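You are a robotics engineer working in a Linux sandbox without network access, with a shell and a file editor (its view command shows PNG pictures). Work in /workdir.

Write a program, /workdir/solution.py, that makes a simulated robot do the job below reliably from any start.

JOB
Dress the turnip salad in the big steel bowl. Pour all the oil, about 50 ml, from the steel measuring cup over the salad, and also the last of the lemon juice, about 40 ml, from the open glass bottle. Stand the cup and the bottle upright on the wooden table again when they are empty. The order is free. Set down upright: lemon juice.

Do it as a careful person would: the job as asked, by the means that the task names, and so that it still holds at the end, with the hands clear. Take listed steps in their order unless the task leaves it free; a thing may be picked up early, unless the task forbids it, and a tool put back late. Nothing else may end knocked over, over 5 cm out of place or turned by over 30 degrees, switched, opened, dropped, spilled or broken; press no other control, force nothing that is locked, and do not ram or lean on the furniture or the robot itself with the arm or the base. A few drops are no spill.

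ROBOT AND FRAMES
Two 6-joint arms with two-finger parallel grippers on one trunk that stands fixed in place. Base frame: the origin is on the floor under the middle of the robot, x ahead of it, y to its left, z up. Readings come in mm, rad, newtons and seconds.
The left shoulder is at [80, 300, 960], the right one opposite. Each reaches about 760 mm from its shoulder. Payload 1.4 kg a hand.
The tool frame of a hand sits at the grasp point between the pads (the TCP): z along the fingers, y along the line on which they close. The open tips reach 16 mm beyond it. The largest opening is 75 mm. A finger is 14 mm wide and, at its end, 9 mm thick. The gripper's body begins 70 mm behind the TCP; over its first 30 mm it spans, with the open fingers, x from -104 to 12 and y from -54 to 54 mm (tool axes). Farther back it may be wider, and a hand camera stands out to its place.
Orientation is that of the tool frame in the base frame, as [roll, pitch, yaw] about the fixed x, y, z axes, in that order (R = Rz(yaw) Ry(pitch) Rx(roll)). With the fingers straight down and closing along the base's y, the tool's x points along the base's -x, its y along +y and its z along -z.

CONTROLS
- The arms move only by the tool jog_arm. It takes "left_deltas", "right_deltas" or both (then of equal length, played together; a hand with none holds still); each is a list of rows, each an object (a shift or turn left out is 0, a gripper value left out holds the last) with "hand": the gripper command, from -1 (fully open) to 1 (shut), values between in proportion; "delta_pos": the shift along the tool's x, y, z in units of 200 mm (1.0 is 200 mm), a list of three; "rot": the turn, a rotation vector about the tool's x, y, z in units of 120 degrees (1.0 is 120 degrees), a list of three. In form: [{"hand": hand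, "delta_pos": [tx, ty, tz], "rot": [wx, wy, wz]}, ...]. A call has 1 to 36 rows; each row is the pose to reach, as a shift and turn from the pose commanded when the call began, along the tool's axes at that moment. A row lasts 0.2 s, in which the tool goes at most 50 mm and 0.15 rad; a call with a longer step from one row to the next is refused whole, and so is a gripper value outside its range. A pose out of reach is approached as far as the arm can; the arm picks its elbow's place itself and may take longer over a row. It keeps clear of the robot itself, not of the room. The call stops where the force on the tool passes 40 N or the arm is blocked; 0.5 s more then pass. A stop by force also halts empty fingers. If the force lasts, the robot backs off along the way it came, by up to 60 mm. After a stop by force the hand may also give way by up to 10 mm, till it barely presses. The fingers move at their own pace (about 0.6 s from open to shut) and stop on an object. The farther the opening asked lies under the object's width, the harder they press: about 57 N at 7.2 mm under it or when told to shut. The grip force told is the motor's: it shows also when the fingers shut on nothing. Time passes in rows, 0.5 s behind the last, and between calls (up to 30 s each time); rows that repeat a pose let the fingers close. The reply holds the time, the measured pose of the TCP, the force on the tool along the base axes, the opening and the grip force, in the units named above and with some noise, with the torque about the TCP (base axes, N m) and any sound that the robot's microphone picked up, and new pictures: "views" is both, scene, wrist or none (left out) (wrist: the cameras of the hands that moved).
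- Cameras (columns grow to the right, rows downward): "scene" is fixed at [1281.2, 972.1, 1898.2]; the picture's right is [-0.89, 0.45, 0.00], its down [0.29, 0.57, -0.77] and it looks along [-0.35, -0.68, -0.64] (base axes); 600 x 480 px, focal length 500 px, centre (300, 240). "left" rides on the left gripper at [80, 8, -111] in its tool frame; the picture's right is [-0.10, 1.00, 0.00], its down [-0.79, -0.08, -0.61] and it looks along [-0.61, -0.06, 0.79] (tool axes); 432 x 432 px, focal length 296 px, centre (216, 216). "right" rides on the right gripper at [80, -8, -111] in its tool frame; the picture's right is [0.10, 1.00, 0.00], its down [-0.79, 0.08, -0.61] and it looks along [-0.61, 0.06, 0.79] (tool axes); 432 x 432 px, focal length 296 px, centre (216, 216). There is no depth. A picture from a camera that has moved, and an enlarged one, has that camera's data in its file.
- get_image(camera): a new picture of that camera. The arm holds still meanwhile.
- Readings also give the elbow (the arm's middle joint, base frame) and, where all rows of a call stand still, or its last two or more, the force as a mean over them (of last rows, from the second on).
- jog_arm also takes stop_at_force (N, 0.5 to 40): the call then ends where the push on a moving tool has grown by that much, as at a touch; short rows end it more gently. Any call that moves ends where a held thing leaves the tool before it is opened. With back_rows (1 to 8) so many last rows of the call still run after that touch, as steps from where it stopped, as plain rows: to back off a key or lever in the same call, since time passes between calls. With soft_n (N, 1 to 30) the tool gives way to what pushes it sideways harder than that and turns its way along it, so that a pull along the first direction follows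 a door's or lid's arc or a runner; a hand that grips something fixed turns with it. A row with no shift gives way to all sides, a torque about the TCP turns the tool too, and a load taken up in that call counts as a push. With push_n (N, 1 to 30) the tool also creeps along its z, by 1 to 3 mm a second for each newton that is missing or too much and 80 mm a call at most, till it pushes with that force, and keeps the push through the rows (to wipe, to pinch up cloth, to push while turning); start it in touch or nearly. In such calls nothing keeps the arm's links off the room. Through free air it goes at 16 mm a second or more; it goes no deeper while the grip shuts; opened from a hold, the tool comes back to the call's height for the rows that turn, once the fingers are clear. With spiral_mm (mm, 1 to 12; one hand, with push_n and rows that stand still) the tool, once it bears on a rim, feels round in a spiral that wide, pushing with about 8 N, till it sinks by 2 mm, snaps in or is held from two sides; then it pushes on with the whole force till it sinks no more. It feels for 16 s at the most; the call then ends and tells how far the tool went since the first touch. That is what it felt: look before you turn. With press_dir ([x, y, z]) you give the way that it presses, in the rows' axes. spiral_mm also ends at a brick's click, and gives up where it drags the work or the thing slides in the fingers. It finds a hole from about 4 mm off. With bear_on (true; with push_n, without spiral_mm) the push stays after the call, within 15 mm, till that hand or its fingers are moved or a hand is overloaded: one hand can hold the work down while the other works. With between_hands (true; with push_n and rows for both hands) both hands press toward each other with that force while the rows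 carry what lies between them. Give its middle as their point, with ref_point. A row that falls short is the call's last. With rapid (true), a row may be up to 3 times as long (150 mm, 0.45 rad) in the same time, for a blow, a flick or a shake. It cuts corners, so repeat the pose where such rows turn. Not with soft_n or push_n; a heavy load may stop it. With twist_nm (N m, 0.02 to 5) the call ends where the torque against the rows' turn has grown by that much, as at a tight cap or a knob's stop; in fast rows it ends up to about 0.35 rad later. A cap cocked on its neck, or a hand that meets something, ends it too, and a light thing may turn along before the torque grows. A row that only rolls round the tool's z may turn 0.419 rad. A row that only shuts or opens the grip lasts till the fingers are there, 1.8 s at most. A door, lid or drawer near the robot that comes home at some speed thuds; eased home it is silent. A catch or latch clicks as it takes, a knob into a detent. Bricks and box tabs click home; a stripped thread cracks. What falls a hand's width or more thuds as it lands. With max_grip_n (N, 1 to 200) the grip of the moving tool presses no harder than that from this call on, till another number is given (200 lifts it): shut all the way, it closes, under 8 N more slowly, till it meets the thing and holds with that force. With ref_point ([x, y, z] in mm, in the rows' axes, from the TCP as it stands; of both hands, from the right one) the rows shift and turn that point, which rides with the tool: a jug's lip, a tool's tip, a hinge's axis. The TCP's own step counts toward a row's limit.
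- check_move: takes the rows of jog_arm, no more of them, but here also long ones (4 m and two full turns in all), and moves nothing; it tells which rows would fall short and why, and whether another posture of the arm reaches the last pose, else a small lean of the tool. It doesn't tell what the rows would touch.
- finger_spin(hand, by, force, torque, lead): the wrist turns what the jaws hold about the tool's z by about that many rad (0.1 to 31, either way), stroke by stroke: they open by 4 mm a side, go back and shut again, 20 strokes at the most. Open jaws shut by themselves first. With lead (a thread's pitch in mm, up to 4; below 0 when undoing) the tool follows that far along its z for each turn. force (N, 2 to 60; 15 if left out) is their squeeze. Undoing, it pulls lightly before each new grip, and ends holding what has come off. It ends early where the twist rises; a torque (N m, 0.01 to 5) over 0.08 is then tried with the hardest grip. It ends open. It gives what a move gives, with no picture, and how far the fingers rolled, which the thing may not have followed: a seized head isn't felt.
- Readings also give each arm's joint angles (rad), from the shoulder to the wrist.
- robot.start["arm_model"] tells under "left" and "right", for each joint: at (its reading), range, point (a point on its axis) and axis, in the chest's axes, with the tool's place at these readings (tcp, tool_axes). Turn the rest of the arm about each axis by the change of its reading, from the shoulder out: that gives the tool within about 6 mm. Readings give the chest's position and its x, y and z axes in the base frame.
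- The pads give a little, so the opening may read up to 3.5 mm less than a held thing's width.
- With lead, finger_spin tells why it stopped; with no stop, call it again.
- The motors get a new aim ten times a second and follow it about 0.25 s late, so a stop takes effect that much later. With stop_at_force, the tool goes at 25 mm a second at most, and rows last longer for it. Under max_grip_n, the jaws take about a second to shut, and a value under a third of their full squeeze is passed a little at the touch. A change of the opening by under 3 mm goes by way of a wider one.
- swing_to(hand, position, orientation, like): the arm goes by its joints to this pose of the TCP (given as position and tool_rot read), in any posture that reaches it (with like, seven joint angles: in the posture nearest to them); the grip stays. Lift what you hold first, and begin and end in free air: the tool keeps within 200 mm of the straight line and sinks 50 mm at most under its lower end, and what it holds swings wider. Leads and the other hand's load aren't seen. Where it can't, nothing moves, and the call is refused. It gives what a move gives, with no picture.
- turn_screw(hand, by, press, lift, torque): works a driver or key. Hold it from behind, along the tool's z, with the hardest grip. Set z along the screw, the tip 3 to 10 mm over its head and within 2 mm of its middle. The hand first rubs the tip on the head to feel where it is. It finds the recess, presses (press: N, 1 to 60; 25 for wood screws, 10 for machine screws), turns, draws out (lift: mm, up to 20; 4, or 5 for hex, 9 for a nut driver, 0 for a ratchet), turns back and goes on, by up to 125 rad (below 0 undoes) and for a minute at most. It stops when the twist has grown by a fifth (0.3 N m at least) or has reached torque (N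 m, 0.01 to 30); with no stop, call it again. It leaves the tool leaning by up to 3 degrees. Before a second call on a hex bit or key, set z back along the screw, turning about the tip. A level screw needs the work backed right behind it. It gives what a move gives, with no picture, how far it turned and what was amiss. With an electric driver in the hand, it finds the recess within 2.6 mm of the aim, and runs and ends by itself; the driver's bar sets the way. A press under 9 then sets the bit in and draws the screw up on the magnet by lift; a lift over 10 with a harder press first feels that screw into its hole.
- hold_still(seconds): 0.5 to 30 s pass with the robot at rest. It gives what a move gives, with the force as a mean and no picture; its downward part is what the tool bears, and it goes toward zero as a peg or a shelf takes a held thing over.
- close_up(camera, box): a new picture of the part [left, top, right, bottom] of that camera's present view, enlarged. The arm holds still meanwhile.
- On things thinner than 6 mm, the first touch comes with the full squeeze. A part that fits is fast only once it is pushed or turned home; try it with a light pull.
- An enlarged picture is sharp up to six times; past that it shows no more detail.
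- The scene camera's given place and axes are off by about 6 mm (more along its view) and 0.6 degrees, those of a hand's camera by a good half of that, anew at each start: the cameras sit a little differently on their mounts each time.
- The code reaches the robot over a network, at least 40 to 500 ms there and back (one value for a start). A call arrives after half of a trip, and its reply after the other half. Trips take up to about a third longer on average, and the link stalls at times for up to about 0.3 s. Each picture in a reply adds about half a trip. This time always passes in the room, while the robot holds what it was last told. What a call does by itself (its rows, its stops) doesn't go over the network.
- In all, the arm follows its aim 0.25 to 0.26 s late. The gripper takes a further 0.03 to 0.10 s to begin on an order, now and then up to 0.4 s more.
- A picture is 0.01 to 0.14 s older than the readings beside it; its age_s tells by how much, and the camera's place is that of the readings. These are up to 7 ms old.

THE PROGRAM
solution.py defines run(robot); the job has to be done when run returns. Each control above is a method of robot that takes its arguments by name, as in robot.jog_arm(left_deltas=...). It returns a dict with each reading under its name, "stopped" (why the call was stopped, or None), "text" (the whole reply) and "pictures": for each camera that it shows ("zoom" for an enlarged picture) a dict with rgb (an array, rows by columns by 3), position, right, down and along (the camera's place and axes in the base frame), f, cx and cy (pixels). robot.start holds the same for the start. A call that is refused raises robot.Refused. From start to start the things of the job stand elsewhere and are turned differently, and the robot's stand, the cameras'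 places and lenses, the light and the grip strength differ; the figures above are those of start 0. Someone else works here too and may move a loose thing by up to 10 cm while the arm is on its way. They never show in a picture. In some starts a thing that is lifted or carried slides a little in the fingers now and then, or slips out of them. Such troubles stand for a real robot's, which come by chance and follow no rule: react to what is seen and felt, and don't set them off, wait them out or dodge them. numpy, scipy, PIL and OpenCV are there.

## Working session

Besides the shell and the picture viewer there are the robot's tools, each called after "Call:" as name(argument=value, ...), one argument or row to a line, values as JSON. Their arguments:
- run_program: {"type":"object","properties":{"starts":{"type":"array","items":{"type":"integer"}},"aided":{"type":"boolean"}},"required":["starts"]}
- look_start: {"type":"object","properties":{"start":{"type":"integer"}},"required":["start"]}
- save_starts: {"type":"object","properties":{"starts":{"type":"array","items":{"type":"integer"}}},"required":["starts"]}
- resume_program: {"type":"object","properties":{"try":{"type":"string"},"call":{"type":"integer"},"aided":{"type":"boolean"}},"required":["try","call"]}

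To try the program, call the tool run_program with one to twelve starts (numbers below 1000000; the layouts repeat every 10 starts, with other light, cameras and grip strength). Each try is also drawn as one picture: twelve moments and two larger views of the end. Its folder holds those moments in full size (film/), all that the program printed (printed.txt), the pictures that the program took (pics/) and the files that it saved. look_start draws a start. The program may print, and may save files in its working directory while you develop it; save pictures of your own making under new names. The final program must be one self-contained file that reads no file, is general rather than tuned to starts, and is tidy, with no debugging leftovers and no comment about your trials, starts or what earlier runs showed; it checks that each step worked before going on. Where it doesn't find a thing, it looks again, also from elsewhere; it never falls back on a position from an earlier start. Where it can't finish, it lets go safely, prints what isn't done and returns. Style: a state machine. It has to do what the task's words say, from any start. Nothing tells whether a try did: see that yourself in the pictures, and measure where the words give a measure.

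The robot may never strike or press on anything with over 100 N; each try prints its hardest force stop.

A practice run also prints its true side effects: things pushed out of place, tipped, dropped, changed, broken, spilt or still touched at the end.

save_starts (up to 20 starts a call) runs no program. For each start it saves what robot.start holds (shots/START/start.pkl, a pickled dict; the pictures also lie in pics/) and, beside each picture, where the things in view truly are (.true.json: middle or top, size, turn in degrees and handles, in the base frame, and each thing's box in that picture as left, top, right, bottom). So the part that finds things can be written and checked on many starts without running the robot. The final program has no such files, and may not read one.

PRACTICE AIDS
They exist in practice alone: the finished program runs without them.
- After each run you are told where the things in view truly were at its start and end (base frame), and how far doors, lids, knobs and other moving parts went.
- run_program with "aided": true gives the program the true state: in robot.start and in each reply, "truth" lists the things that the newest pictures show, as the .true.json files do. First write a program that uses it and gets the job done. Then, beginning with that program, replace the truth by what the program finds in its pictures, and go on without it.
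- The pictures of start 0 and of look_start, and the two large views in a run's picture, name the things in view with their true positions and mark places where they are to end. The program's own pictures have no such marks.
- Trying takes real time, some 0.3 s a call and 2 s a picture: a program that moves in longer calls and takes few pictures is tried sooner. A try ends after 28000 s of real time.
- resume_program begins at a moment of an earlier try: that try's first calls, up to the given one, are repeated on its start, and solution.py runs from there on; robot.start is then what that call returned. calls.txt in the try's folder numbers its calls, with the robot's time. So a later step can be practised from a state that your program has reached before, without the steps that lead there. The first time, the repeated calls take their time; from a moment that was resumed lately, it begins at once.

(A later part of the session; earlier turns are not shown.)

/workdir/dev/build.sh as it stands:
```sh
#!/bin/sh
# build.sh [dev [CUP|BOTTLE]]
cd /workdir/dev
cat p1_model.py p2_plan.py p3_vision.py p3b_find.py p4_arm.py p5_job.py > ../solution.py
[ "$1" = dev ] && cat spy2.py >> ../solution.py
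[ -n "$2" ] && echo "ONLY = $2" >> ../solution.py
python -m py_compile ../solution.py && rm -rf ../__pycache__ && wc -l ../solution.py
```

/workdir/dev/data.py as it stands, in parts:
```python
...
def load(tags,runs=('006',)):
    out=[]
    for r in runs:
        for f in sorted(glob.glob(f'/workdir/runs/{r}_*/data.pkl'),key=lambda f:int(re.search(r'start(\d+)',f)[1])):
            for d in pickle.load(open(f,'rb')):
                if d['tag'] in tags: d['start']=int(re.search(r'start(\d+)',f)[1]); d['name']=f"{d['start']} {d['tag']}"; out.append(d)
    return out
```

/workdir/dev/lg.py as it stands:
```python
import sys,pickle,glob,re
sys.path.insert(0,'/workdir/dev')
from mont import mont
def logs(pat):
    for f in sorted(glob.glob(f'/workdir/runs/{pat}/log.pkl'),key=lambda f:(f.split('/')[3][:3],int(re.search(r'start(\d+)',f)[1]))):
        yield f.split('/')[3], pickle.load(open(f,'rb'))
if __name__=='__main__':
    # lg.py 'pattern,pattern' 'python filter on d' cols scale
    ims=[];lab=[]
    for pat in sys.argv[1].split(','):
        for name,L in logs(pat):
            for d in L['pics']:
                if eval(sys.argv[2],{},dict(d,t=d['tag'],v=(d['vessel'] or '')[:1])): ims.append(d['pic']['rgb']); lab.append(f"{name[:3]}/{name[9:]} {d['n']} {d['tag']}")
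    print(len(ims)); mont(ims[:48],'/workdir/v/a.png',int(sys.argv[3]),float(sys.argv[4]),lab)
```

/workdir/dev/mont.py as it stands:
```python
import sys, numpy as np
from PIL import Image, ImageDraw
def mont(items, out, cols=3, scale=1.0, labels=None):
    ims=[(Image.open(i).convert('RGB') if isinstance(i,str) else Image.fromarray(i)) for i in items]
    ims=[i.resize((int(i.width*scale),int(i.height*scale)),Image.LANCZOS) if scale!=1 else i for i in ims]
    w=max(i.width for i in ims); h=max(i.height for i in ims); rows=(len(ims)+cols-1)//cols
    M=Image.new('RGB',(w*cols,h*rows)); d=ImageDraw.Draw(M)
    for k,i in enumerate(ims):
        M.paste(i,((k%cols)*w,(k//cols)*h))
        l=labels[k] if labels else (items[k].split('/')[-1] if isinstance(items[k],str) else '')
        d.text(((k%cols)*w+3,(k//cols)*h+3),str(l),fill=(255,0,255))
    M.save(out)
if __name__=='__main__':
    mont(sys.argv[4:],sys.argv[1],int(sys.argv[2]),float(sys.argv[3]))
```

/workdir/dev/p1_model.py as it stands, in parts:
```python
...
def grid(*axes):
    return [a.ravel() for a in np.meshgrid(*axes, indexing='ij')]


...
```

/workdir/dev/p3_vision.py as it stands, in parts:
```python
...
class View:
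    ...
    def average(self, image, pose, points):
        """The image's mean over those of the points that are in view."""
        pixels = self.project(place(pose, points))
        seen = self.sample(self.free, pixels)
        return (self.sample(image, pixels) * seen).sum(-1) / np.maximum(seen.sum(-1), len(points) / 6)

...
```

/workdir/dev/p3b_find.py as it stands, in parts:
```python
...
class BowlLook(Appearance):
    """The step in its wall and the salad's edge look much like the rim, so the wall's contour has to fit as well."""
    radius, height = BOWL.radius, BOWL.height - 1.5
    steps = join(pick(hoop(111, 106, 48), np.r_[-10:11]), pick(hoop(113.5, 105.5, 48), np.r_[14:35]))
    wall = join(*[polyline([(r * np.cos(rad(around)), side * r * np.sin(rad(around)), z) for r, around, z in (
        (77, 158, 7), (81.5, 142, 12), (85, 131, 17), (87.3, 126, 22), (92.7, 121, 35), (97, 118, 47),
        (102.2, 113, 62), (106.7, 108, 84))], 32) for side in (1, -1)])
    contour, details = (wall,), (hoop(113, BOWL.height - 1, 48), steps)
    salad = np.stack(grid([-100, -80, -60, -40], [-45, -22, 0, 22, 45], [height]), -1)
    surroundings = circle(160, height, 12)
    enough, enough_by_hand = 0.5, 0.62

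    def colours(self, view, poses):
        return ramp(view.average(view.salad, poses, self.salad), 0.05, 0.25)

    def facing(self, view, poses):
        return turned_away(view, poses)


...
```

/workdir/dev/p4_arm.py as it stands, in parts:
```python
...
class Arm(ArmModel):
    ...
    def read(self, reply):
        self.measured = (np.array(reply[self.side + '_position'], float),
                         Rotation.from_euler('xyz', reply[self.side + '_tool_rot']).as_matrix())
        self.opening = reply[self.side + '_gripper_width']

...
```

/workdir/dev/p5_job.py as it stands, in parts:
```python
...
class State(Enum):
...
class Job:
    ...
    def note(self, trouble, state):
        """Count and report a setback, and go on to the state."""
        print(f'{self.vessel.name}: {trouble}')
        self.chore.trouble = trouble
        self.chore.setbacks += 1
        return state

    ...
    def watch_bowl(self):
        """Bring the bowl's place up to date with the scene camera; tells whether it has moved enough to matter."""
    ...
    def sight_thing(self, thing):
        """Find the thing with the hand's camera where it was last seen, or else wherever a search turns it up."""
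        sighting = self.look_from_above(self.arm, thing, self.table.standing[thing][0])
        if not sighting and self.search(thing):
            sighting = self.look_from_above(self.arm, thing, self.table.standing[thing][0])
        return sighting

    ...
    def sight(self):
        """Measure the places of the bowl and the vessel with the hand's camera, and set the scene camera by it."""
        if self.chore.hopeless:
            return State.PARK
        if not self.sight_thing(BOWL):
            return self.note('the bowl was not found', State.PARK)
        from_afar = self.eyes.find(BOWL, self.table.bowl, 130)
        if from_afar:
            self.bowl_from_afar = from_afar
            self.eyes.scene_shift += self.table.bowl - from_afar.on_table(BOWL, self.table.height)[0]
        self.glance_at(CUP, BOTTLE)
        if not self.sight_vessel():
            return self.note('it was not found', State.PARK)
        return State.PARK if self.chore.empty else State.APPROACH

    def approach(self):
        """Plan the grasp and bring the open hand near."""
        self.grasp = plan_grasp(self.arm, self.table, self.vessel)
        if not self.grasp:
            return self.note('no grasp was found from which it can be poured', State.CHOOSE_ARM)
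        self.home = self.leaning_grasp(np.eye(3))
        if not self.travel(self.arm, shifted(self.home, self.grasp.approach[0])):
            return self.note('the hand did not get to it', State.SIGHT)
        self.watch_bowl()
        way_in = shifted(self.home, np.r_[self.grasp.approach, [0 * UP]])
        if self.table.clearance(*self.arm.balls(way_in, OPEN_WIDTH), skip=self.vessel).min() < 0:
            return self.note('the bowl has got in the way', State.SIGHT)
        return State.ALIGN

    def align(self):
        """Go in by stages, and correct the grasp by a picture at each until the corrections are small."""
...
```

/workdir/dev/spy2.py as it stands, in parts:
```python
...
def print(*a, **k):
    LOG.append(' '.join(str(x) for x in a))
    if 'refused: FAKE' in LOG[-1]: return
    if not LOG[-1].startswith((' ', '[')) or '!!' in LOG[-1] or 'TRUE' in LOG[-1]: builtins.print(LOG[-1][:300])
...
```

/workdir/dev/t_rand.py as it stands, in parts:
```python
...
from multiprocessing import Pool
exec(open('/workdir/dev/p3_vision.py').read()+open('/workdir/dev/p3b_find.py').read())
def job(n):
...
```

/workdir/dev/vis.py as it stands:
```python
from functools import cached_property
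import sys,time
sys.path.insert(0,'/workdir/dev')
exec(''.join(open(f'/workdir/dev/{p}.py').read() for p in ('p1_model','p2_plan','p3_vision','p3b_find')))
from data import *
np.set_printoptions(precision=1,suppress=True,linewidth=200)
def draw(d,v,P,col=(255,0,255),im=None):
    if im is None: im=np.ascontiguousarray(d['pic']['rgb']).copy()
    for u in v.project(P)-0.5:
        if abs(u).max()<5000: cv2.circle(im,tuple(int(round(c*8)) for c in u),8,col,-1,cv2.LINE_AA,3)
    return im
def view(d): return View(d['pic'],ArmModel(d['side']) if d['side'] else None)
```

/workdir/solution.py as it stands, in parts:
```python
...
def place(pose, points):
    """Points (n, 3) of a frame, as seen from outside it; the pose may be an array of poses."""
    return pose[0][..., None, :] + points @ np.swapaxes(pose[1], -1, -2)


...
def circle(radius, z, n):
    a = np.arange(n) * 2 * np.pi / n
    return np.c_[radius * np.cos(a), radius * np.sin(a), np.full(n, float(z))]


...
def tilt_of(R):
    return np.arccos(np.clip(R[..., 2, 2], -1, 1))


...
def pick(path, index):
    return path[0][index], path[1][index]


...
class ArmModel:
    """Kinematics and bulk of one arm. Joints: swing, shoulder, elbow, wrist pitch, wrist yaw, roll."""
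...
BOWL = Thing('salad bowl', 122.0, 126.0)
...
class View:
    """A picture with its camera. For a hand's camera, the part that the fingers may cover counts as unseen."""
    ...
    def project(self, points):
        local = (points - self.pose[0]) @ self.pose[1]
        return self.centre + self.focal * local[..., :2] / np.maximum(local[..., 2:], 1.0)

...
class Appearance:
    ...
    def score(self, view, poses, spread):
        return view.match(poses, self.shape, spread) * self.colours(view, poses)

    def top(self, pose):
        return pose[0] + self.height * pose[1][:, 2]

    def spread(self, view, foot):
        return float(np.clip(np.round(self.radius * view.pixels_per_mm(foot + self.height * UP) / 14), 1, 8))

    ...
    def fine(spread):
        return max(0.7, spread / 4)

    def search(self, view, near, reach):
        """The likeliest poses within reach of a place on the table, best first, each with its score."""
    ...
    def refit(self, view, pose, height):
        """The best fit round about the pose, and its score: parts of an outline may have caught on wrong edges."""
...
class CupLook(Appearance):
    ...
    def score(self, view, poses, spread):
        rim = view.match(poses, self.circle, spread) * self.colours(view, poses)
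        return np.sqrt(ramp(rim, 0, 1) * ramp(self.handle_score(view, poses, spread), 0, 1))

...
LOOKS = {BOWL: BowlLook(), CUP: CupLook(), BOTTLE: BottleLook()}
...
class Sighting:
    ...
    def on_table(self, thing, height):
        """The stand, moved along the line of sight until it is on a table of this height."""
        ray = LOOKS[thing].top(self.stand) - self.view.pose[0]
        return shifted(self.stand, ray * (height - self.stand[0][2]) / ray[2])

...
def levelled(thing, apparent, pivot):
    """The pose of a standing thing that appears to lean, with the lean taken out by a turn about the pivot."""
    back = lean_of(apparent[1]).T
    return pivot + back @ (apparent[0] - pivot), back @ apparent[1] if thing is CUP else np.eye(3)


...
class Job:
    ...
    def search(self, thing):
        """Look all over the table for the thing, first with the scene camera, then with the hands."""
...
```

View /workdir/v/a.png

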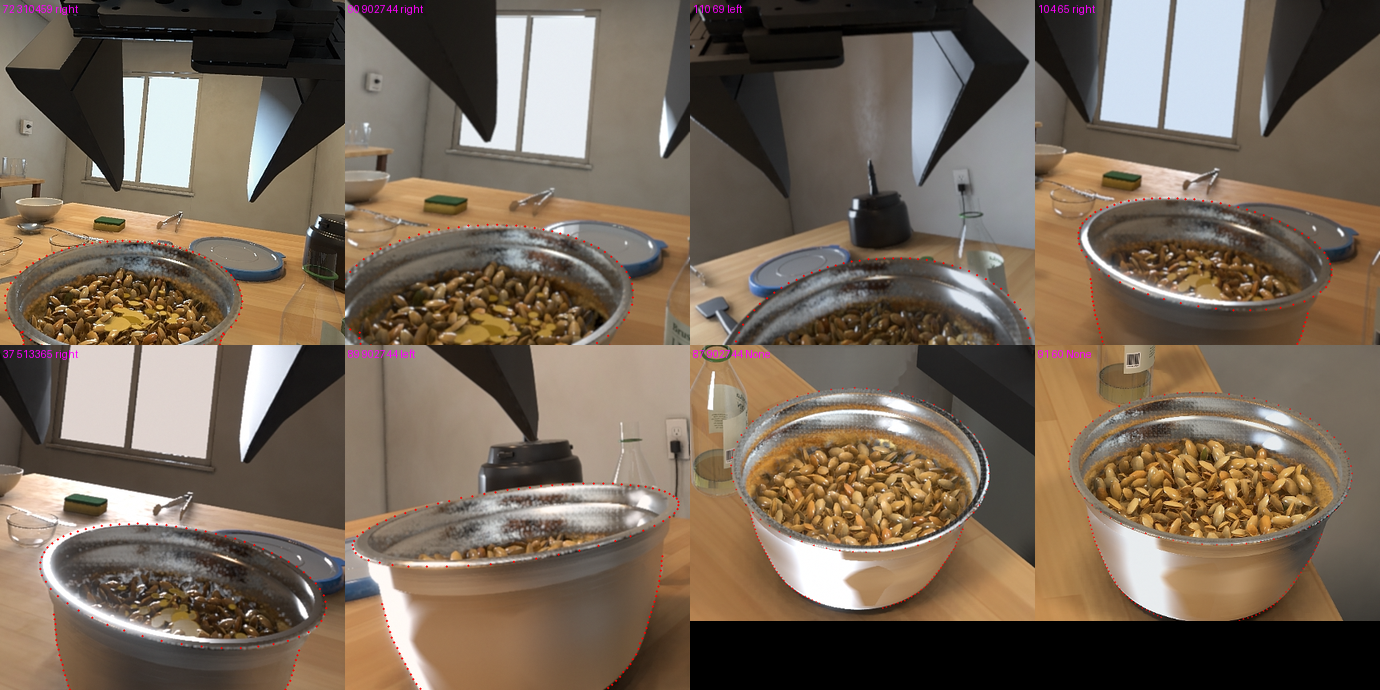

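```bash
cd /workdir/dev; cat t_false.py t_moved.py t_find.py; ls ../runs/006_start0
```

```text
from t_fit2 import *
from mont import mont
P=[]
for name,L in logs('01[34]_*'):
    for d in L['pics']:
        if d['zoom'] and not d['tag'].startswith('dbg') and (d['side'] or d['tag']=='SURVEY'): P.append((name[:3]+'/'+name[9:],d))
rs=np.random.RandomState(0); P=[P[i] for i in rs.permutation(len(P))[:int(sys.argv[1])]]
def job2(i):
    name,d=P[i]; v=view(d); out=[]
    for f,(thing,tn) in TH.items():
        look=LOOKS[thing]; ray=v.pose[1]@[0,-0.15*v.size[1]/v.focal*(thing is not BOTTLE and bool(d['side'])),1]
        if ray[2]>-0.1: continue
        near=v.pose[0]+ray*(890+look.height-v.pose[0][2])/ray[2]; near[2]=890
        if np.linalg.norm(near-[560,0,890])>800: continue
        for p,_ in look.search(v,near,80+look.radius/2)[:1]:
            q,s=look.refit(v,p,890); st=levelled(thing,q,d['tool'][0] if d['side'] else look.top(q))
            t=np.array(d['truth'][tn]['centre']); px=np.linalg.norm(v.project(look.top(q))-v.project(np.r_[t[:2],890+look.height]))/v.pixels_per_mm(t)
            if px>90 and tilt_of(q[1])<rad(12) and np.linalg.norm(st[0]-near)<200: out.append((f,bool(d['side']),round(float(s),2),name,d['n'],i,q))
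    return out
if __name__=='__main__':
    with Pool(2) as W: R=sum(W.map(job2,range(len(P))),[])
    ims=[];lab=[]
    for f in TH:
        for hand in (True,False):
            r=sorted([x for x in R if x[0]==f and x[1]==hand],key=lambda x:-x[2]); print(f,hand,len(r),[x[2:5] for x in r[:5]])
            for x in r[:2]:
                d=P[x[5]][1]; ims.append(cv2.resize(draw(d,view(d),place(x[6],LOOKS[TH[f][0]].outline[0])),(300,300))); lab.append('%s %s'%(f,x[2]))
    mont(ims,'/workdir/v/a.png',4,1,lab)
import sys,pickle,numpy as np
sys.path.insert(0,'/workdir'); sys.dont_write_bytecode=True
from lg import *
from solution import View,LOOKS,BOWL,place,circle
look=LOOKS[BOWL]; rows=[]; false={r:[] for r in (10,15,20,30,50,80)}
def sc(v,p): return look.score(v,p,max(0.7,look.spread(v,p[0][0])/4))
for name,L in logs('016_*'):
    ref=None
    for d in L['pics']:
        if not (d.get('found') and d['found'][0]=='salad bowl' and not d['side']) or d['tag']=='SURVEY': continue
        v=View(d['pic']); p,R=d['found'][1]
        # recover the scene shift: the picture is centred on the found bowl, so fit by the logged height of the table
        from solution import Appearance
        near=np.r_[p[:2],890]
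        own=look.search(v,near,140)
        if not own: continue
        pose,s=look.refit(v,own[0][0],890)
        if d['tag']=='SIGHT': ref=pose,s; continue
        if ref is None: continue
        old=sc(v,(ref[0][0][None],ref[0][1][None]))[0]
        rows.append((name[9:],d['n'],d['tag'],round(float(s),2),round(float(old),2),round(float(ref[1]),2)))
        for r in false:
            sh=circle(r,0,24); false[r].append(s-sc(v,(ref[0][0]+sh,np.tile(ref[0][1],(24,1,1)))))
print(len(rows)); rows.sort(key=lambda r:r[4]-r[3]); print(*rows[:12],sep='\n'); print('lowest old',sorted(r[4] for r in rows)[:8])
for r,x in false.items(): print(r,np.percentile(np.concatenate(x),[0,1,10,50]).round(2))
from vis import *
L={'bowl':BowlLook(),'cup':CupLook(),'bottle':BottleLook()}
lev=lambda p,d:p[0] if not d['side'] else d['tool'][0]+Rotation.from_rotvec(np.cross(p[1][:,2],UP)).apply(p[0]-d['tool'][0])
which=sys.argv[1]; tags=sys.argv[2].split(','); ims=[];lab=[]
rs=np.random.default_rng(1)
for d in load(tags,sys.argv[3].split(',') if len(sys.argv)>3 else ('006',)):
    v=view(d); tp=(d['bowl'],np.eye(3)) if which=='bowl' else d[which]; t=time.time()
    hand=bool(d['side'])
    near=tp[0]+np.r_[rs.normal(0,30,2),rs.normal(0,8)]
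    r=L[which].search(v,near,400 if not hand else 250,15)
    if not r: print(d['name'],'none'); continue
    p,s=r[0]; other=[x[1] for x in r if np.linalg.norm(v.project(x[0][0]+L[which].height*UP)-v.project(p[0]+L[which].height*UP))>L[which].radius*.5*v.pixels_per_mm(p[0])]
    yaw=np.degrees(np.arctan2(*(tp[1].T@p[1])[1::-1,0]))
    print('%-11s'%d['name'],'score %.2f next %.2f'%(s,max(other+[0])),'err',lev(p,d)-tp[0],'tilt %.1f'%np.degrees(tilt_of(p[1])),'yaw %.0f'%yaw if which=='cup' else '','col %.2f'%L[which].colours(v,(p[0][None],p[1][None]))[0],'%.1fs'%(time.time()-t))
    ims.append(draw(d,v,place(p,L[which].outline[0][::2]))); lab.append(d['name'])
mont(ims[:36],'/workdir/v/a.png',6,0.55 if ims[0].shape[1]>500 else .72,lab)
calls.txt
data.pkl
film.png
printed.txt
solution.py
```

```bash
cd /workdir/dev; cat > t_bowl5.py <<'E'
# all scene pictures of the bowl in 016 (arms in the way): new fit against the SIGHT fit
import sys,pickle,numpy as np
sys.path.insert(0,'/workdir'); sys.dont_write_bytecode=True
from lg import *
from solution import *
look=LOOKS[BOWL]; rows=[]; false={r:[] for r in (10,15,20,30,50,80)}
def sc(v,p): return look.score(v,p,max(0.7,look.spread(v,p[0][0])/4))
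for name,L in logs(sys.argv[1]):
    ref=None
    for d in L['pics']:
        if not (d.get('found') and d['found'][0]=='salad bowl' and not d['side']) or d['tag']=='SURVEY': continue
        v=View(d['pic']); p,R=d['found'][1]
        near=np.r_[p[:2],890]
        own=look.search(v,near,140)
        if not own: continue
        pose,s=look.refit(v,own[0][0],890)
        onT=Sighting(v,pose,levelled(BOWL,pose,look.top(pose)),s).on_table(BOWL,890)[0]
        if d['tag']=='SIGHT': ref=pose,s,onT; continue
        if ref is None: continue
        old=sc(v,(ref[0][0][None],ref[0][1][None]))[0]
        rows.append((name[9:],d['n'],d['tag'],round(float(s),2),round(float(old),2),round(float(ref[1]),2),round(float(np.linalg.norm(onT-ref[2])))))
        for r in false:
            sh=circle(r,0,24); false[r].append(s-sc(v,(ref[0][0]+sh,np.tile(ref[0][1],(24,1,1)))))
print(len(rows)); rows.sort(key=lambda r:r[4]-r[3]); print(*rows[:4],sep='\n'); print('lowest new',sorted(r[3] for r in rows)[:8],'lowest old',sorted(r[4] for r in rows)[:8],'jumps',sorted(r[6] for r in rows)[-8:],'ref',sorted(set(r[5] for r in rows))[:4])
for r,x in false.items(): print(r,np.percentile(np.concatenate(x),[0,1,10,50]).round(2))
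E
cat > t_bowl6.py <<'E'
# false bowls: all start pictures and tiles, best score away from the true bowl
import sys,pickle,numpy as np,glob
sys.path.insert(0,'/workdir'); sys.dont_write_bytecode=True
from lg import *
from solution import *
TRUE={0:(582,-75),1:(537,-13),2:(618,-22),3:(544,-85),4:(514,-113),5:(500,-65),6:(570,-33),7:(568,-22),8:(544,-27),9:(532,-11)}
look=LOOKS[BOWL]; out=[]; true=[]
def test(name,n,pic,side,layout):
    v=View(pic,ArmModel(side) if side else None); t=np.r_[TRUE[layout],890]
    ray=v.pose[1][:,2]
    if ray[2]>-0.1: return
    near=v.pose[0]+ray*(1015-v.pose[0][2])/ray[2]; near[2]=890
    for p,_ in look.search(v,near,370)[:2]:
        q,s=look.refit(v,p,890)
        (out if np.linalg.norm((q[0]-t)[:2])>70 else true).append((round(float(s),2),name,n,side))
for name,L in logs('016_*'):
    P=[d for d in L['pics'] if d['zoom'] and not d['tag'].startswith('dbg') and (d['tag']=='SURVEY' or d['side'])]
    for i in np.random.RandomState(0).permutation(len(P))[:14]: d=P[i]; test(name[9:],d['n'],d['pic'],d['side'],int(name[9:])%10)
print(len(out),sorted(out,key=lambda x:-x[0])[:8]); print(len(true),sorted(true,key=lambda x:x[0])[:12])
E
(python t_bowl6.py > o1.txt 2>&1 &) ; time python t_bowl5.py '016_*'; sleep 30; cat o1.txt
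```

```text
145
('7207', 40, 'APPROACH', 0.65, 0.55, 0.86, 5)
('830001', 55, 'CARRY', 0.77, 0.72, 0.89, 0)
('7207', 49, 'CARRY', 0.66, 0.62, 0.86, 0)
('830001', 43, 'APPROACH', 0.7, 0.67, 0.89, 0)
lowest new [0.59, 0.59, 0.62, 0.65, 0.66, 0.7, 0.7, 0.72] lowest old [0.55, 0.57, 0.58, 0.62, 0.62, 0.67, 0.69, 0.72] jumps [0, 0, 0, 0, 0, 0, 1, 5] ref [0.79, 0.81, 0.82, 0.84]
10 [0.2  0.32 0.38 0.47]
15 [0.19 0.35 0.43 0.54]
20 [0.23 0.38 0.47 0.58]
30 [0.19 0.4  0.5  0.63]
50 [0.24 0.44 0.57 0.71]
80 [0.41 0.56 0.7  0.82]
real	2m54.563s
user	2m13.022s
sys	0m36.876s
```

```bash
cd /workdir/dev; sleep 60; cat o1.txt; pgrep -fa t_bowl6
```

```text
155 [(0.59, '777772', 100, 'left'), (0.57, '142850', 35, 'left'), (0.5, '999998', 109, 'right'), (0.49, '142850', 91, 'left'), (0.49, '830001', 40, 'left'), (0.48, '777772', 100, 'left'), (0.48, '999998', 166, 'right'), (0.46, '142850', 171, 'right')]
79 [(0.18, '7207', 13, None), (0.25, '1003', 14, None), (0.3, '142850', 16, None), (0.31, '25017', 23, None), (0.4, '68236', 13, None), (0.4, '404041', 23, None), (0.41, '310459', 23, None), (0.42, '513365', 23, None), (0.46, '513365', 14, None), (0.47, '142850', 20, None), (0.47, '404041', 18, None), (0.48, '25017', 110, 'right')]
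```

```bash
cd /workdir/dev; cat > t_bowl7.py <<'E'
import sys,pickle,numpy as np,glob
sys.path.insert(0,'/workdir'); sys.dont_write_bytecode=True
from lg import *
from solution import *
look=LOOKS[BOWL]; ims=[];lab=[]
for st,ns in (('777772',(100,)),('142850',(35,91)),('999998',(109,))):
  for name,L in logs('016_start'+st):
    for d in L['pics']:
        if d['n'] in ns:
            v=View(d['pic'],ArmModel(d['side'])); ray=v.pose[1][:,2]
            near=v.pose[0]+ray*(1015-v.pose[0][2])/ray[2]; near[2]=890
            q,s=max([look.refit(v,p,890) for p,_ in look.search(v,near,370)[:2]],key=lambda x:x[1]); im=d['pic']['rgb'].copy()
            for x in v.project(place(q,look.shape[0])): cv2.circle(im,tuple(int(y) for y in x),2,(255,0,0),-1)
            ims.append(im[::-1,::-1].copy()); lab.append('%s %d %.2f lean %.0f'%(st,d['n'],s,np.degrees(tilt_of(q[1]))))
mont(ims,'/workdir/v/a.png',4,0.7,lab)
B=pickle.load(open('bowls.pkl','rb')); R=pickle.load(open('res_hand.pkl','rb'))
S=[]
for k,p in R.items():
    v=View(B[k]['pic'],ArmModel(B[k]['side'])); S.append((round(float(look.score(v,pick(p,None),look.fine(look.spread(v,p[0])))[0]),2),k))
print(sorted(S)[:16])
E
python t_bowl7.py
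```

```text
[(0.37, 110), (0.41, 90), (0.41, 119), (0.54, 72), (0.67, 89), (0.73, 43), (0.75, 86), (0.75, 104), (0.76, 15), (0.76, 30), (0.76, 79), (0.77, 19), (0.77, 118), (0.78, 27), (0.79, 16), (0.79, 47)]
```

View /workdir/v/a.png

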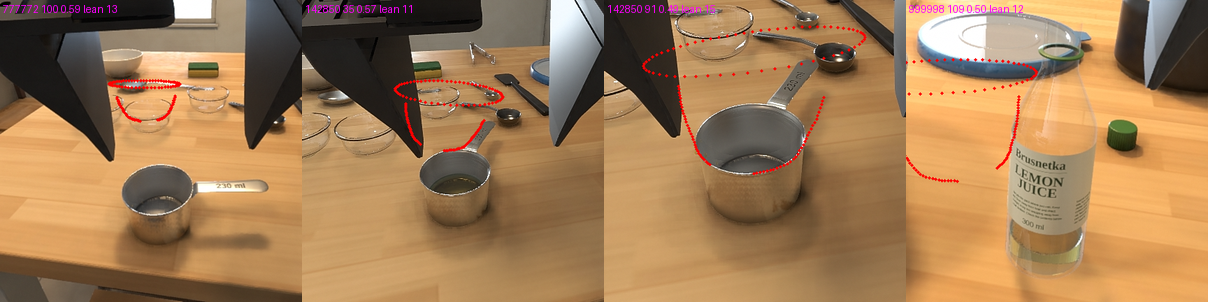

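```bash
cd /workdir/dev; python - <<'E'
s=open('p3b_find.py').read()
s=s.replace("enough, enough_by_hand = 0.5, 0.62","enough, enough_by_hand = 0.5, 0.65")
s=s.replace("""    salad = np.stack(grid([-100, -80, -60, -40], [-45, -22, 0, 22, 45], [height]), -1)
""","""    behind_near_rim = np.stack(grid([-100, -80, -60, -40], [-45, -22, 0, 22, 45], [height]), -1)
""").replace("view.average(view.salad, poses, self.salad)","view.average(view.salad, poses, self.behind_near_rim)")
open('p3b_find.py','w').write(s)
s=open('p5_job.py').read()
s=s.replace("""        if not self.sight_thing(BOWL):
            return self.note('the bowl was not found', State.PARK)
        from_afar""","""        self.watch_bowl()
        expected = self.table.bowl
        if not self.sight_thing(BOWL):
            return self.note('the bowl was not found', State.PARK)
        if np.linalg.norm(self.table.bowl - expected) > 50:
            return self.note('the bowl is not where it was seen', State.SIGHT)
        from_afar""")
open('p5_job.py','w').write(s)
E
grep -n "watch_bowl" -A8 p5_job.py | head -14; cat t_smoke.py
```

```text
156:    def watch_bowl(self):
157-        """Bring the bowl's place up to date with the scene camera; tells whether it has moved enough to matter."""
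158-        before = self.table.bowl
159-        sighting = self.eyes.find(BOWL, before, 130)
160-        if sighting and (not self.bowl_from_afar or sighting.refutes(BOWL, self.bowl_from_afar)):
161-            self.bowl_from_afar = sighting
162-            self.table.put(BOWL, sighting.on_table(BOWL, self.table.height))
163-        return np.linalg.norm(self.table.bowl - before) > 15
164-
--
246:        self.watch_bowl()
247-        expected = self.table.bowl
248-        if not self.sight_thing(BOWL):
249-            return self.note('the bowl was not found', State.PARK)
import sys,pickle,numpy as np
sys.path.insert(0,'/workdir'); sys.dont_write_bytecode=True
from solution import *
arm=ArmModel('left'); t=Table(890,{BOWL:(np.array([560,-20,890.]),np.eye(3)),CUP:(np.array([530,200,890.]),turn('z',1.0)),BOTTLE:(np.array([500,-200,890.]),np.eye(3))})
for v,a in ((CUP,arm),(BOTTLE,ArmModel('right'))):
    g=plan_grasp(a,t,v); home=compose(t.standing[v],g.tool)
    w=shifted(home,np.r_[g.approach,[0*UP]]); print(t.clearance(*a.balls(w,OPEN_WIDTH),skip=v))
```

```bash
cd /workdir/dev; mkdir -p old/v20; cp p*.py spy2.py old/v20/; ./build.sh dev; tail -3 ../solution.py; grep -n "^BREAK\|^FAKE\|^ONLY" ../solution.py; rm -f ../runs/016_*/log.pkl ../runs/011_*/log.pkl; df -h /workdir | tail -1
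```

```text
1715 ../solution.py
    print('end', SPY.n, SPY.clock, *(['breaks', sum('refused: FAKE' in l for l in LOG), 'aim error', [round(float(np.linalg.norm(a.true_aim[0] - a.aim[0]))) for a in SPY.job.arms]] if BREAK else []))
    open('log.txt', 'w').write('\n'.join(LOG) + '\n')
    pickle.dump(dict(pics=[p for p in SPY.pics if KEEP(p)], moves=SPY.moves), open('log.pkl', 'wb'))
1642:ONLY = None
1643:FAKE = None
1644:BREAK = 0
/dev/vda        252G  4.0G   78G   5% /
```

Call:
run_program(
  starts=[131070,244141,357912,428573,586414,611805,749326,823547,965238,170359,294714,538469],
)

```text
start 131070: the program ran to its end; ended at 304 s after 205 calls; force stops 0; side effects: spilled 21 ml or g; measuring cup was dropped, not set down; something was spilt; picture: runs/019_start131070/film.png
truly, at the start (base frame, mm): measuring cup middle [642.0, 225.0, 916.0], turned -31.0 degrees; steel salad bowl middle [582.0, -75.0, 953.0], turned 85.0 degrees; prep table top [946.0, 58.0, 890.0], turned 90.0 degrees; lemon juice bottle middle [578.0, -412.0, 984.0], turned -101.0 degrees; small glass prep bowl middle [753.0, 370.0, 913.0], turned 90.0 degrees; lemon juice bottle cap middle [770.0, -330.0, 901.0], turned 90.0 degrees; small glass prep bowl middle [764.0, 473.0, 913.0], turned 130.0 degrees; measuring tablespoon middle [832.0, 163.0, 900.0], turned 38.0 degrees
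truly, at the end (base frame, mm): measuring cup middle [595.0, 115.0, 916.0], turned -58.0 degrees; steel salad bowl middle [582.0, -75.0, 953.0], turned 85.0 degrees; prep table top [946.0, 58.0, 890.0], turned 90.0 degrees; lemon juice bottle middle [586.0, -414.0, 984.0], turned -97.0 degrees
truly, parts that move: processor spindle turns from 0 (shut) to 360 (open) degrees: 0 at the start, 0 to 0 on the way, 0 at the end
   !! 57 None ['heard: thud']
measuring cup: it slipped out of the fingers
end 205 303.6

start 244141: the program ran to its end; ended at 267 s after 174 calls; force stops 0; side effects: none; picture: runs/019_start244141/film.png
truly, at the start (base frame, mm): measuring cup middle [551.0, 387.0, 916.0], turned 64.0 degrees; steel salad bowl middle [537.0, -13.0, 953.0], turned -1.0 degrees; prep table top [896.0, 108.0, 890.0], turned 90.0 degrees; lemon juice bottle middle [568.0, -239.0, 984.0], turned -12.0 degrees; small glass prep bowl middle [714.0, 523.0, 913.0], turned 130.0 degrees; small glass prep bowl middle [703.0, 420.0, 913.0], turned 90.0 degrees; lemon juice bottle cap middle [720.0, -280.0, 901.0], turned 90.0 degrees
truly, at the end (base frame, mm): measuring cup middle [558.0, 389.0, 916.0], turned 71.0 degrees; steel salad bowl middle [537.0, -13.0, 953.0], turned -1.0 degrees; prep table top [896.0, 108.0, 890.0], turned 90.0 degrees; lemon juice bottle middle [575.0, -238.0, 984.0], turned -12.0 degrees
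truly, parts that move: processor spindle turns from 0 (shut) to 360 (open) degrees: 0 at the start, 0 to 0 on the way, 0 at the end
end 174 266.6

start 357912: the program ran to its end; ended at 313 s after 188 calls; force stops 0; side effects: lemon juice was dropped, not set down; picture: runs/019_start357912/film.png
truly, at the start (base frame, mm): measuring cup middle [485.0, 256.0, 916.0], turned -91.0 degrees; steel salad bowl middle [618.0, -22.0, 953.0], turned 90.0 degrees; prep table top [896.0, 58.0, 890.0], turned 90.0 degrees; lemon juice bottle middle [525.0, -233.0, 984.0], turned -73.0 degrees; small glass prep bowl middle [703.0, 370.0, 913.0], turned 90.0 degrees; lemon juice bottle cap middle [720.0, -330.0, 901.0], turned 90.0 degrees; small glass prep bowl middle [714.0, 473.0, 913.0], turned 130.0 degrees
truly, at the end (base frame, mm): measuring cup middle [492.0, 258.0, 916.0], turned -88.0 degrees; steel salad bowl middle [618.0, -22.0, 953.0], turned 90.0 degrees; prep table top [896.0, 58.0, 890.0], turned 90.0 degrees; lemon juice bottle middle [492.0, -123.0, 984.0], turned -68.0 degrees
   !! 154 stopped in row 7 (right hand): the held thing left the tool; the commanded pose is now the measured one ['heard: thud', 'stopped in row 7 (right hand): the held thing left the tool; the commanded pose is now the measured one']
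bottle: it slipped out of the fingers
end 188 313.3

start 428573: the program ran to its end; ended at 295 s after 184 calls; force stops 0; side effects: none; picture: runs/019_start428573/film.png
truly, at the start (base frame, mm): measuring cup middle [472.0, 189.0, 916.0], turned -86.0 degrees; steel salad bowl middle [544.0, -85.0, 953.0], turned -173.0 degrees; prep table top [896.0, 8.0, 890.0], turned 90.0 degrees; lemon juice bottle middle [509.0, -436.0, 984.0], turned 138.0 degrees; small glass prep bowl middle [703.0, 320.0, 913.0], turned 90.0 degrees; lemon juice bottle cap middle [720.0, -380.0, 901.0], turned 90.0 degrees; small glass prep bowl middle [714.0, 423.0, 913.0], turned 130.0 degrees
truly, at the end (base frame, mm): measuring cup middle [479.0, 188.0, 916.0], turned -87.0 degrees; steel salad bowl middle [544.0, -85.0, 953.0], turned -173.0 degrees; prep table top [896.0, 8.0, 890.0], turned 90.0 degrees; lemon juice bottle middle [516.0, -435.0, 984.0], turned 140.0 degrees
end 184 294.5

start 586414: the program ran to its end; ended at 298 s after 181 calls; force stops 0; side effects: none; picture: runs/019_start586414/film.png
truly, at the start (base frame, mm): measuring cup middle [519.0, 277.0, 916.0], turned -108.0 degrees; steel salad bowl middle [514.0, -113.0, 953.0], turned -87.0 degrees; prep table top [846.0, 58.0, 890.0], turned 90.0 degrees; lemon juice bottle middle [554.0, -295.0, 984.0], turned -109.0 degrees; small glass prep bowl middle [653.0, 370.0, 913.0], turned 90.0 degrees; lemon juice bottle cap middle [670.0, -330.0, 901.0], turned 90.0 degrees; small glass prep bowl middle [664.0, 473.0, 913.0], turned 130.0 degrees; measuring tablespoon middle [732.0, 163.0, 900.0], turned 38.0 degrees; small glass prep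 bowl middle [749.0, 261.0, 913.0], turned 170.0 degrees
truly, at the end (base frame, mm): measuring cup middle [528.0, 275.0, 916.0], turned -107.0 degrees; steel salad bowl middle [514.0, -113.0, 953.0], turned -87.0 degrees; prep table top [846.0, 58.0, 890.0], turned 90.0 degrees; lemon juice bottle middle [565.0, -292.0, 984.0], turned -114.0 degrees; small glass prep bowl middle [653.0, 370.0, 913.0], turned 90.0 degrees
truly, parts that move: processor spindle turns from 0 (shut) to 360 (open) degrees: 0 at the start, 0 to 0 on the way, 0 at the end
end 181 298.2

start 611805: the program ran to its end; ended at 278 s after 179 calls; force stops 0; side effects: none; picture: runs/019_start611805/film.png
truly, at the start (base frame, mm): measuring cup middle [515.0, 258.0, 916.0], turned -76.0 degrees; steel salad bowl middle [500.0, -65.0, 953.0], turned -2.0 degrees; prep table top [846.0, 58.0, 890.0], turned 90.0 degrees; lemon juice bottle middle [547.0, -256.0, 984.0], turned -50.0 degrees; small glass prep bowl middle [653.0, 370.0, 913.0], turned 90.0 degrees; lemon juice bottle cap middle [670.0, -330.0, 901.0], turned 90.0 degrees; small glass prep bowl middle [664.0, 473.0, 913.0], turned 130.0 degrees; measuring tablespoon middle [732.0, 163.0, 900.0], turned 38.0 degrees; small glass prep bowl middle [749.0, 261.0, 913.0], turned 170.0 degrees
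truly, at the end (base frame, mm): measuring cup middle [523.0, 261.0, 916.0], turned -75.0 degrees; steel salad bowl middle [500.0, -65.0, 953.0], turned -2.0 degrees; prep table top [846.0, 58.0, 890.0], turned 90.0 degrees; lemon juice bottle middle [553.0, -254.0, 984.0], turned -49.0 degrees; small glass prep bowl middle [653.0, 370.0, 913.0], turned 90.0 degrees
truly, parts that move: processor spindle turns from 0 (shut) to 360 (open) degrees: 0 at the start, 0 to 0 on the way, 0 at the end
end 179 277.6

start 749326: the program ran to its end; ended at 294 s after 182 calls; force stops 0; side effects: none; picture: runs/019_start749326/film.png
truly, at the start (base frame, mm): measuring cup middle [536.0, 310.0, 916.0], turned -46.0 degrees; steel salad bowl middle [570.0, -33.0, 953.0], turned 90.0 degrees; prep table top [896.0, 108.0, 890.0], turned 90.0 degrees; lemon juice bottle middle [471.0, -268.0, 984.0], turned 121.0 degrees; small glass prep bowl middle [703.0, 420.0, 913.0], turned 90.0 degrees; lemon juice bottle cap middle [720.0, -280.0, 901.0], turned 90.0 degrees
truly, at the end (base frame, mm): measuring cup middle [545.0, 322.0, 916.0], turned -39.0 degrees; steel salad bowl middle [570.0, -33.0, 953.0], turned 91.0 degrees; prep table top [896.0, 108.0, 890.0], turned 90.0 degrees; lemon juice bottle middle [483.0, -267.0, 984.0], turned 110.0 degrees
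truly, parts that move: processor spindle turns from 0 (shut) to 360 (open) degrees: 0 at the start, 0 to 0 on the way, 0 at the end
end 182 293.4

start 823547: the program ran to its end; ended at 346 s after 232 calls; force stops 0; side effects: none; picture: runs/019_start823547/film.png
truly, at the start (base frame, mm): measuring cup middle [553.0, 208.0, 916.0], turned 56.0 degrees; steel salad bowl middle [568.0, -22.0, 953.0], turned 90.0 degrees; prep table top [846.0, 58.0, 890.0], turned 90.0 degrees; lemon juice bottle middle [498.0, -192.0, 984.0], turned -175.0 degrees; small glass prep bowl middle [653.0, 370.0, 913.0], turned 90.0 degrees; lemon juice bottle cap middle [670.0, -330.0, 901.0], turned 90.0 degrees; small glass prep bowl middle [664.0, 473.0, 913.0], turned 130.0 degrees; measuring tablespoon middle [732.0, 163.0, 900.0], turned 38.0 degrees; small glass prep bowl middle [749.0, 261.0, 913.0], turned 170.0 degrees
truly, at the end (base frame, mm): measuring cup middle [560.0, 209.0, 916.0], turned 57.0 degrees; steel salad bowl middle [568.0, -22.0, 953.0], turned 90.0 degrees; prep table top [846.0, 58.0, 890.0], turned 90.0 degrees; lemon juice bottle middle [499.0, -208.0, 984.0], turned -171.0 degrees; small glass prep bowl middle [653.0, 370.0, 913.0], turned 90.0 degrees
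bottle: it has slid in the fingers
end 232 346.1

start 965238: the program ran to its end; ended at 287 s after 182 calls; force stops 0; side effects: none; picture: runs/019_start965238/film.png
truly, at the start (base frame, mm): measuring cup middle [456.0, 289.0, 916.0], turned -85.0 degrees; steel salad bowl middle [544.0, -27.0, 953.0], turned -105.0 degrees; prep table top [896.0, 58.0, 890.0], turned 90.0 degrees; lemon juice bottle middle [540.0, -269.0, 984.0], turned -104.0 degrees; small glass prep bowl middle [703.0, 370.0, 913.0], turned 90.0 degrees; lemon juice bottle cap middle [720.0, -330.0, 901.0], turned 90.0 degrees; small glass prep bowl middle [714.0, 473.0, 913.0], turned 130.0 degrees
truly, at the end (base frame, mm): measuring cup middle [465.0, 295.0, 916.0], turned -73.0 degrees; steel salad bowl middle [544.0, -27.0, 953.0], turned -104.0 degrees; prep table top [896.0, 58.0, 890.0], turned 90.0 degrees; lemon juice bottle middle [550.0, -268.0, 984.0], turned -103.0 degrees
end 182 287.3

start 170359: the program ran to its end; ended at 359 s after 182 calls; force stops 0; side effects: none; picture: runs/019_start170359/film.png
truly, at the start (base frame, mm): measuring cup middle [540.0, 248.0, 916.0], turned -38.0 degrees; steel salad bowl middle [532.0, -11.0, 953.0], turned -84.0 degrees; prep table top [896.0, 58.0, 890.0], turned 90.0 degrees; lemon juice bottle middle [531.0, -205.0, 984.0], turned -38.0 degrees; small glass prep bowl middle [703.0, 370.0, 913.0], turned 90.0 degrees; lemon juice bottle cap middle [720.0, -330.0, 901.0], turned 90.0 degrees; small glass prep bowl middle [714.0, 473.0, 913.0], turned 130.0 degrees
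truly, at the end (base frame, mm): measuring cup middle [541.0, 252.0, 916.0], turned -31.0 degrees; steel salad bowl middle [532.0, -11.0, 953.0], turned -84.0 degrees; prep table top [896.0, 58.0, 890.0], turned 90.0 degrees; lemon juice bottle middle [532.0, -203.0, 984.0], turned -38.0 degrees
end 182 358.5

start 294714: the program ran to its end; ended at 344 s after 224 calls; force stops 0; side effects: none; picture: runs/019_start294714/film.png
truly, at the start (base frame, mm): measuring cup middle [519.0, 277.0, 916.0], turned -108.0 degrees; steel salad bowl middle [514.0, -113.0, 953.0], turned -87.0 degrees; prep table top [846.0, 58.0, 890.0], turned 90.0 degrees; lemon juice bottle middle [554.0, -295.0, 984.0], turned -109.0 degrees; small glass prep bowl middle [653.0, 370.0, 913.0], turned 90.0 degrees; lemon juice bottle cap middle [670.0, -330.0, 901.0], turned 90.0 degrees; small glass prep bowl middle [664.0, 473.0, 913.0], turned 130.0 degrees; measuring tablespoon middle [732.0, 163.0, 900.0], turned 38.0 degrees; small glass prep bowl middle [749.0, 261.0, 913.0], turned 170.0 degrees
truly, at the end (base frame, mm): measuring cup middle [529.0, 280.0, 916.0], turned -107.0 degrees; steel salad bowl middle [514.0, -113.0, 953.0], turned -87.0 degrees; prep table top [846.0, 58.0, 890.0], turned 90.0 degrees; lemon juice bottle middle [563.0, -291.0, 984.0], turned -115.0 degrees; small glass prep bowl middle [653.0, 370.0, 913.0], turned 90.0 degrees
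truly, parts that move: processor spindle turns from 0 (shut) to 360 (open) degrees: 0 at the start, 0 to 0 on the way, 0 at the end
measuring cup: it has slid in the fingers
end 224 343.8

start 538469: the program ran to its end; ended at 269 s after 173 calls; force stops 0; side effects: none; picture: runs/019_start538469/film.png
truly, at the start (base frame, mm): measuring cup middle [540.0, 248.0, 916.0], turned -38.0 degrees; steel salad bowl middle [532.0, -11.0, 953.0], turned -84.0 degrees; prep table top [896.0, 58.0, 890.0], turned 90.0 degrees; lemon juice bottle middle [531.0, -205.0, 984.0], turned -38.0 degrees; small glass prep bowl middle [703.0, 370.0, 913.0], turned 90.0 degrees; lemon juice bottle cap middle [720.0, -330.0, 901.0], turned 90.0 degrees; small glass prep bowl middle [714.0, 473.0, 913.0], turned 130.0 degrees
truly, at the end (base frame, mm): measuring cup middle [544.0, 252.0, 916.0], turned -37.0 degrees; steel salad bowl middle [532.0, -11.0, 953.0], turned -84.0 degrees; prep table top [896.0, 58.0, 890.0], turned 90.0 degrees; lemon juice bottle middle [538.0, -198.0, 984.0], turned -46.0 degrees
end 173 269.1
```

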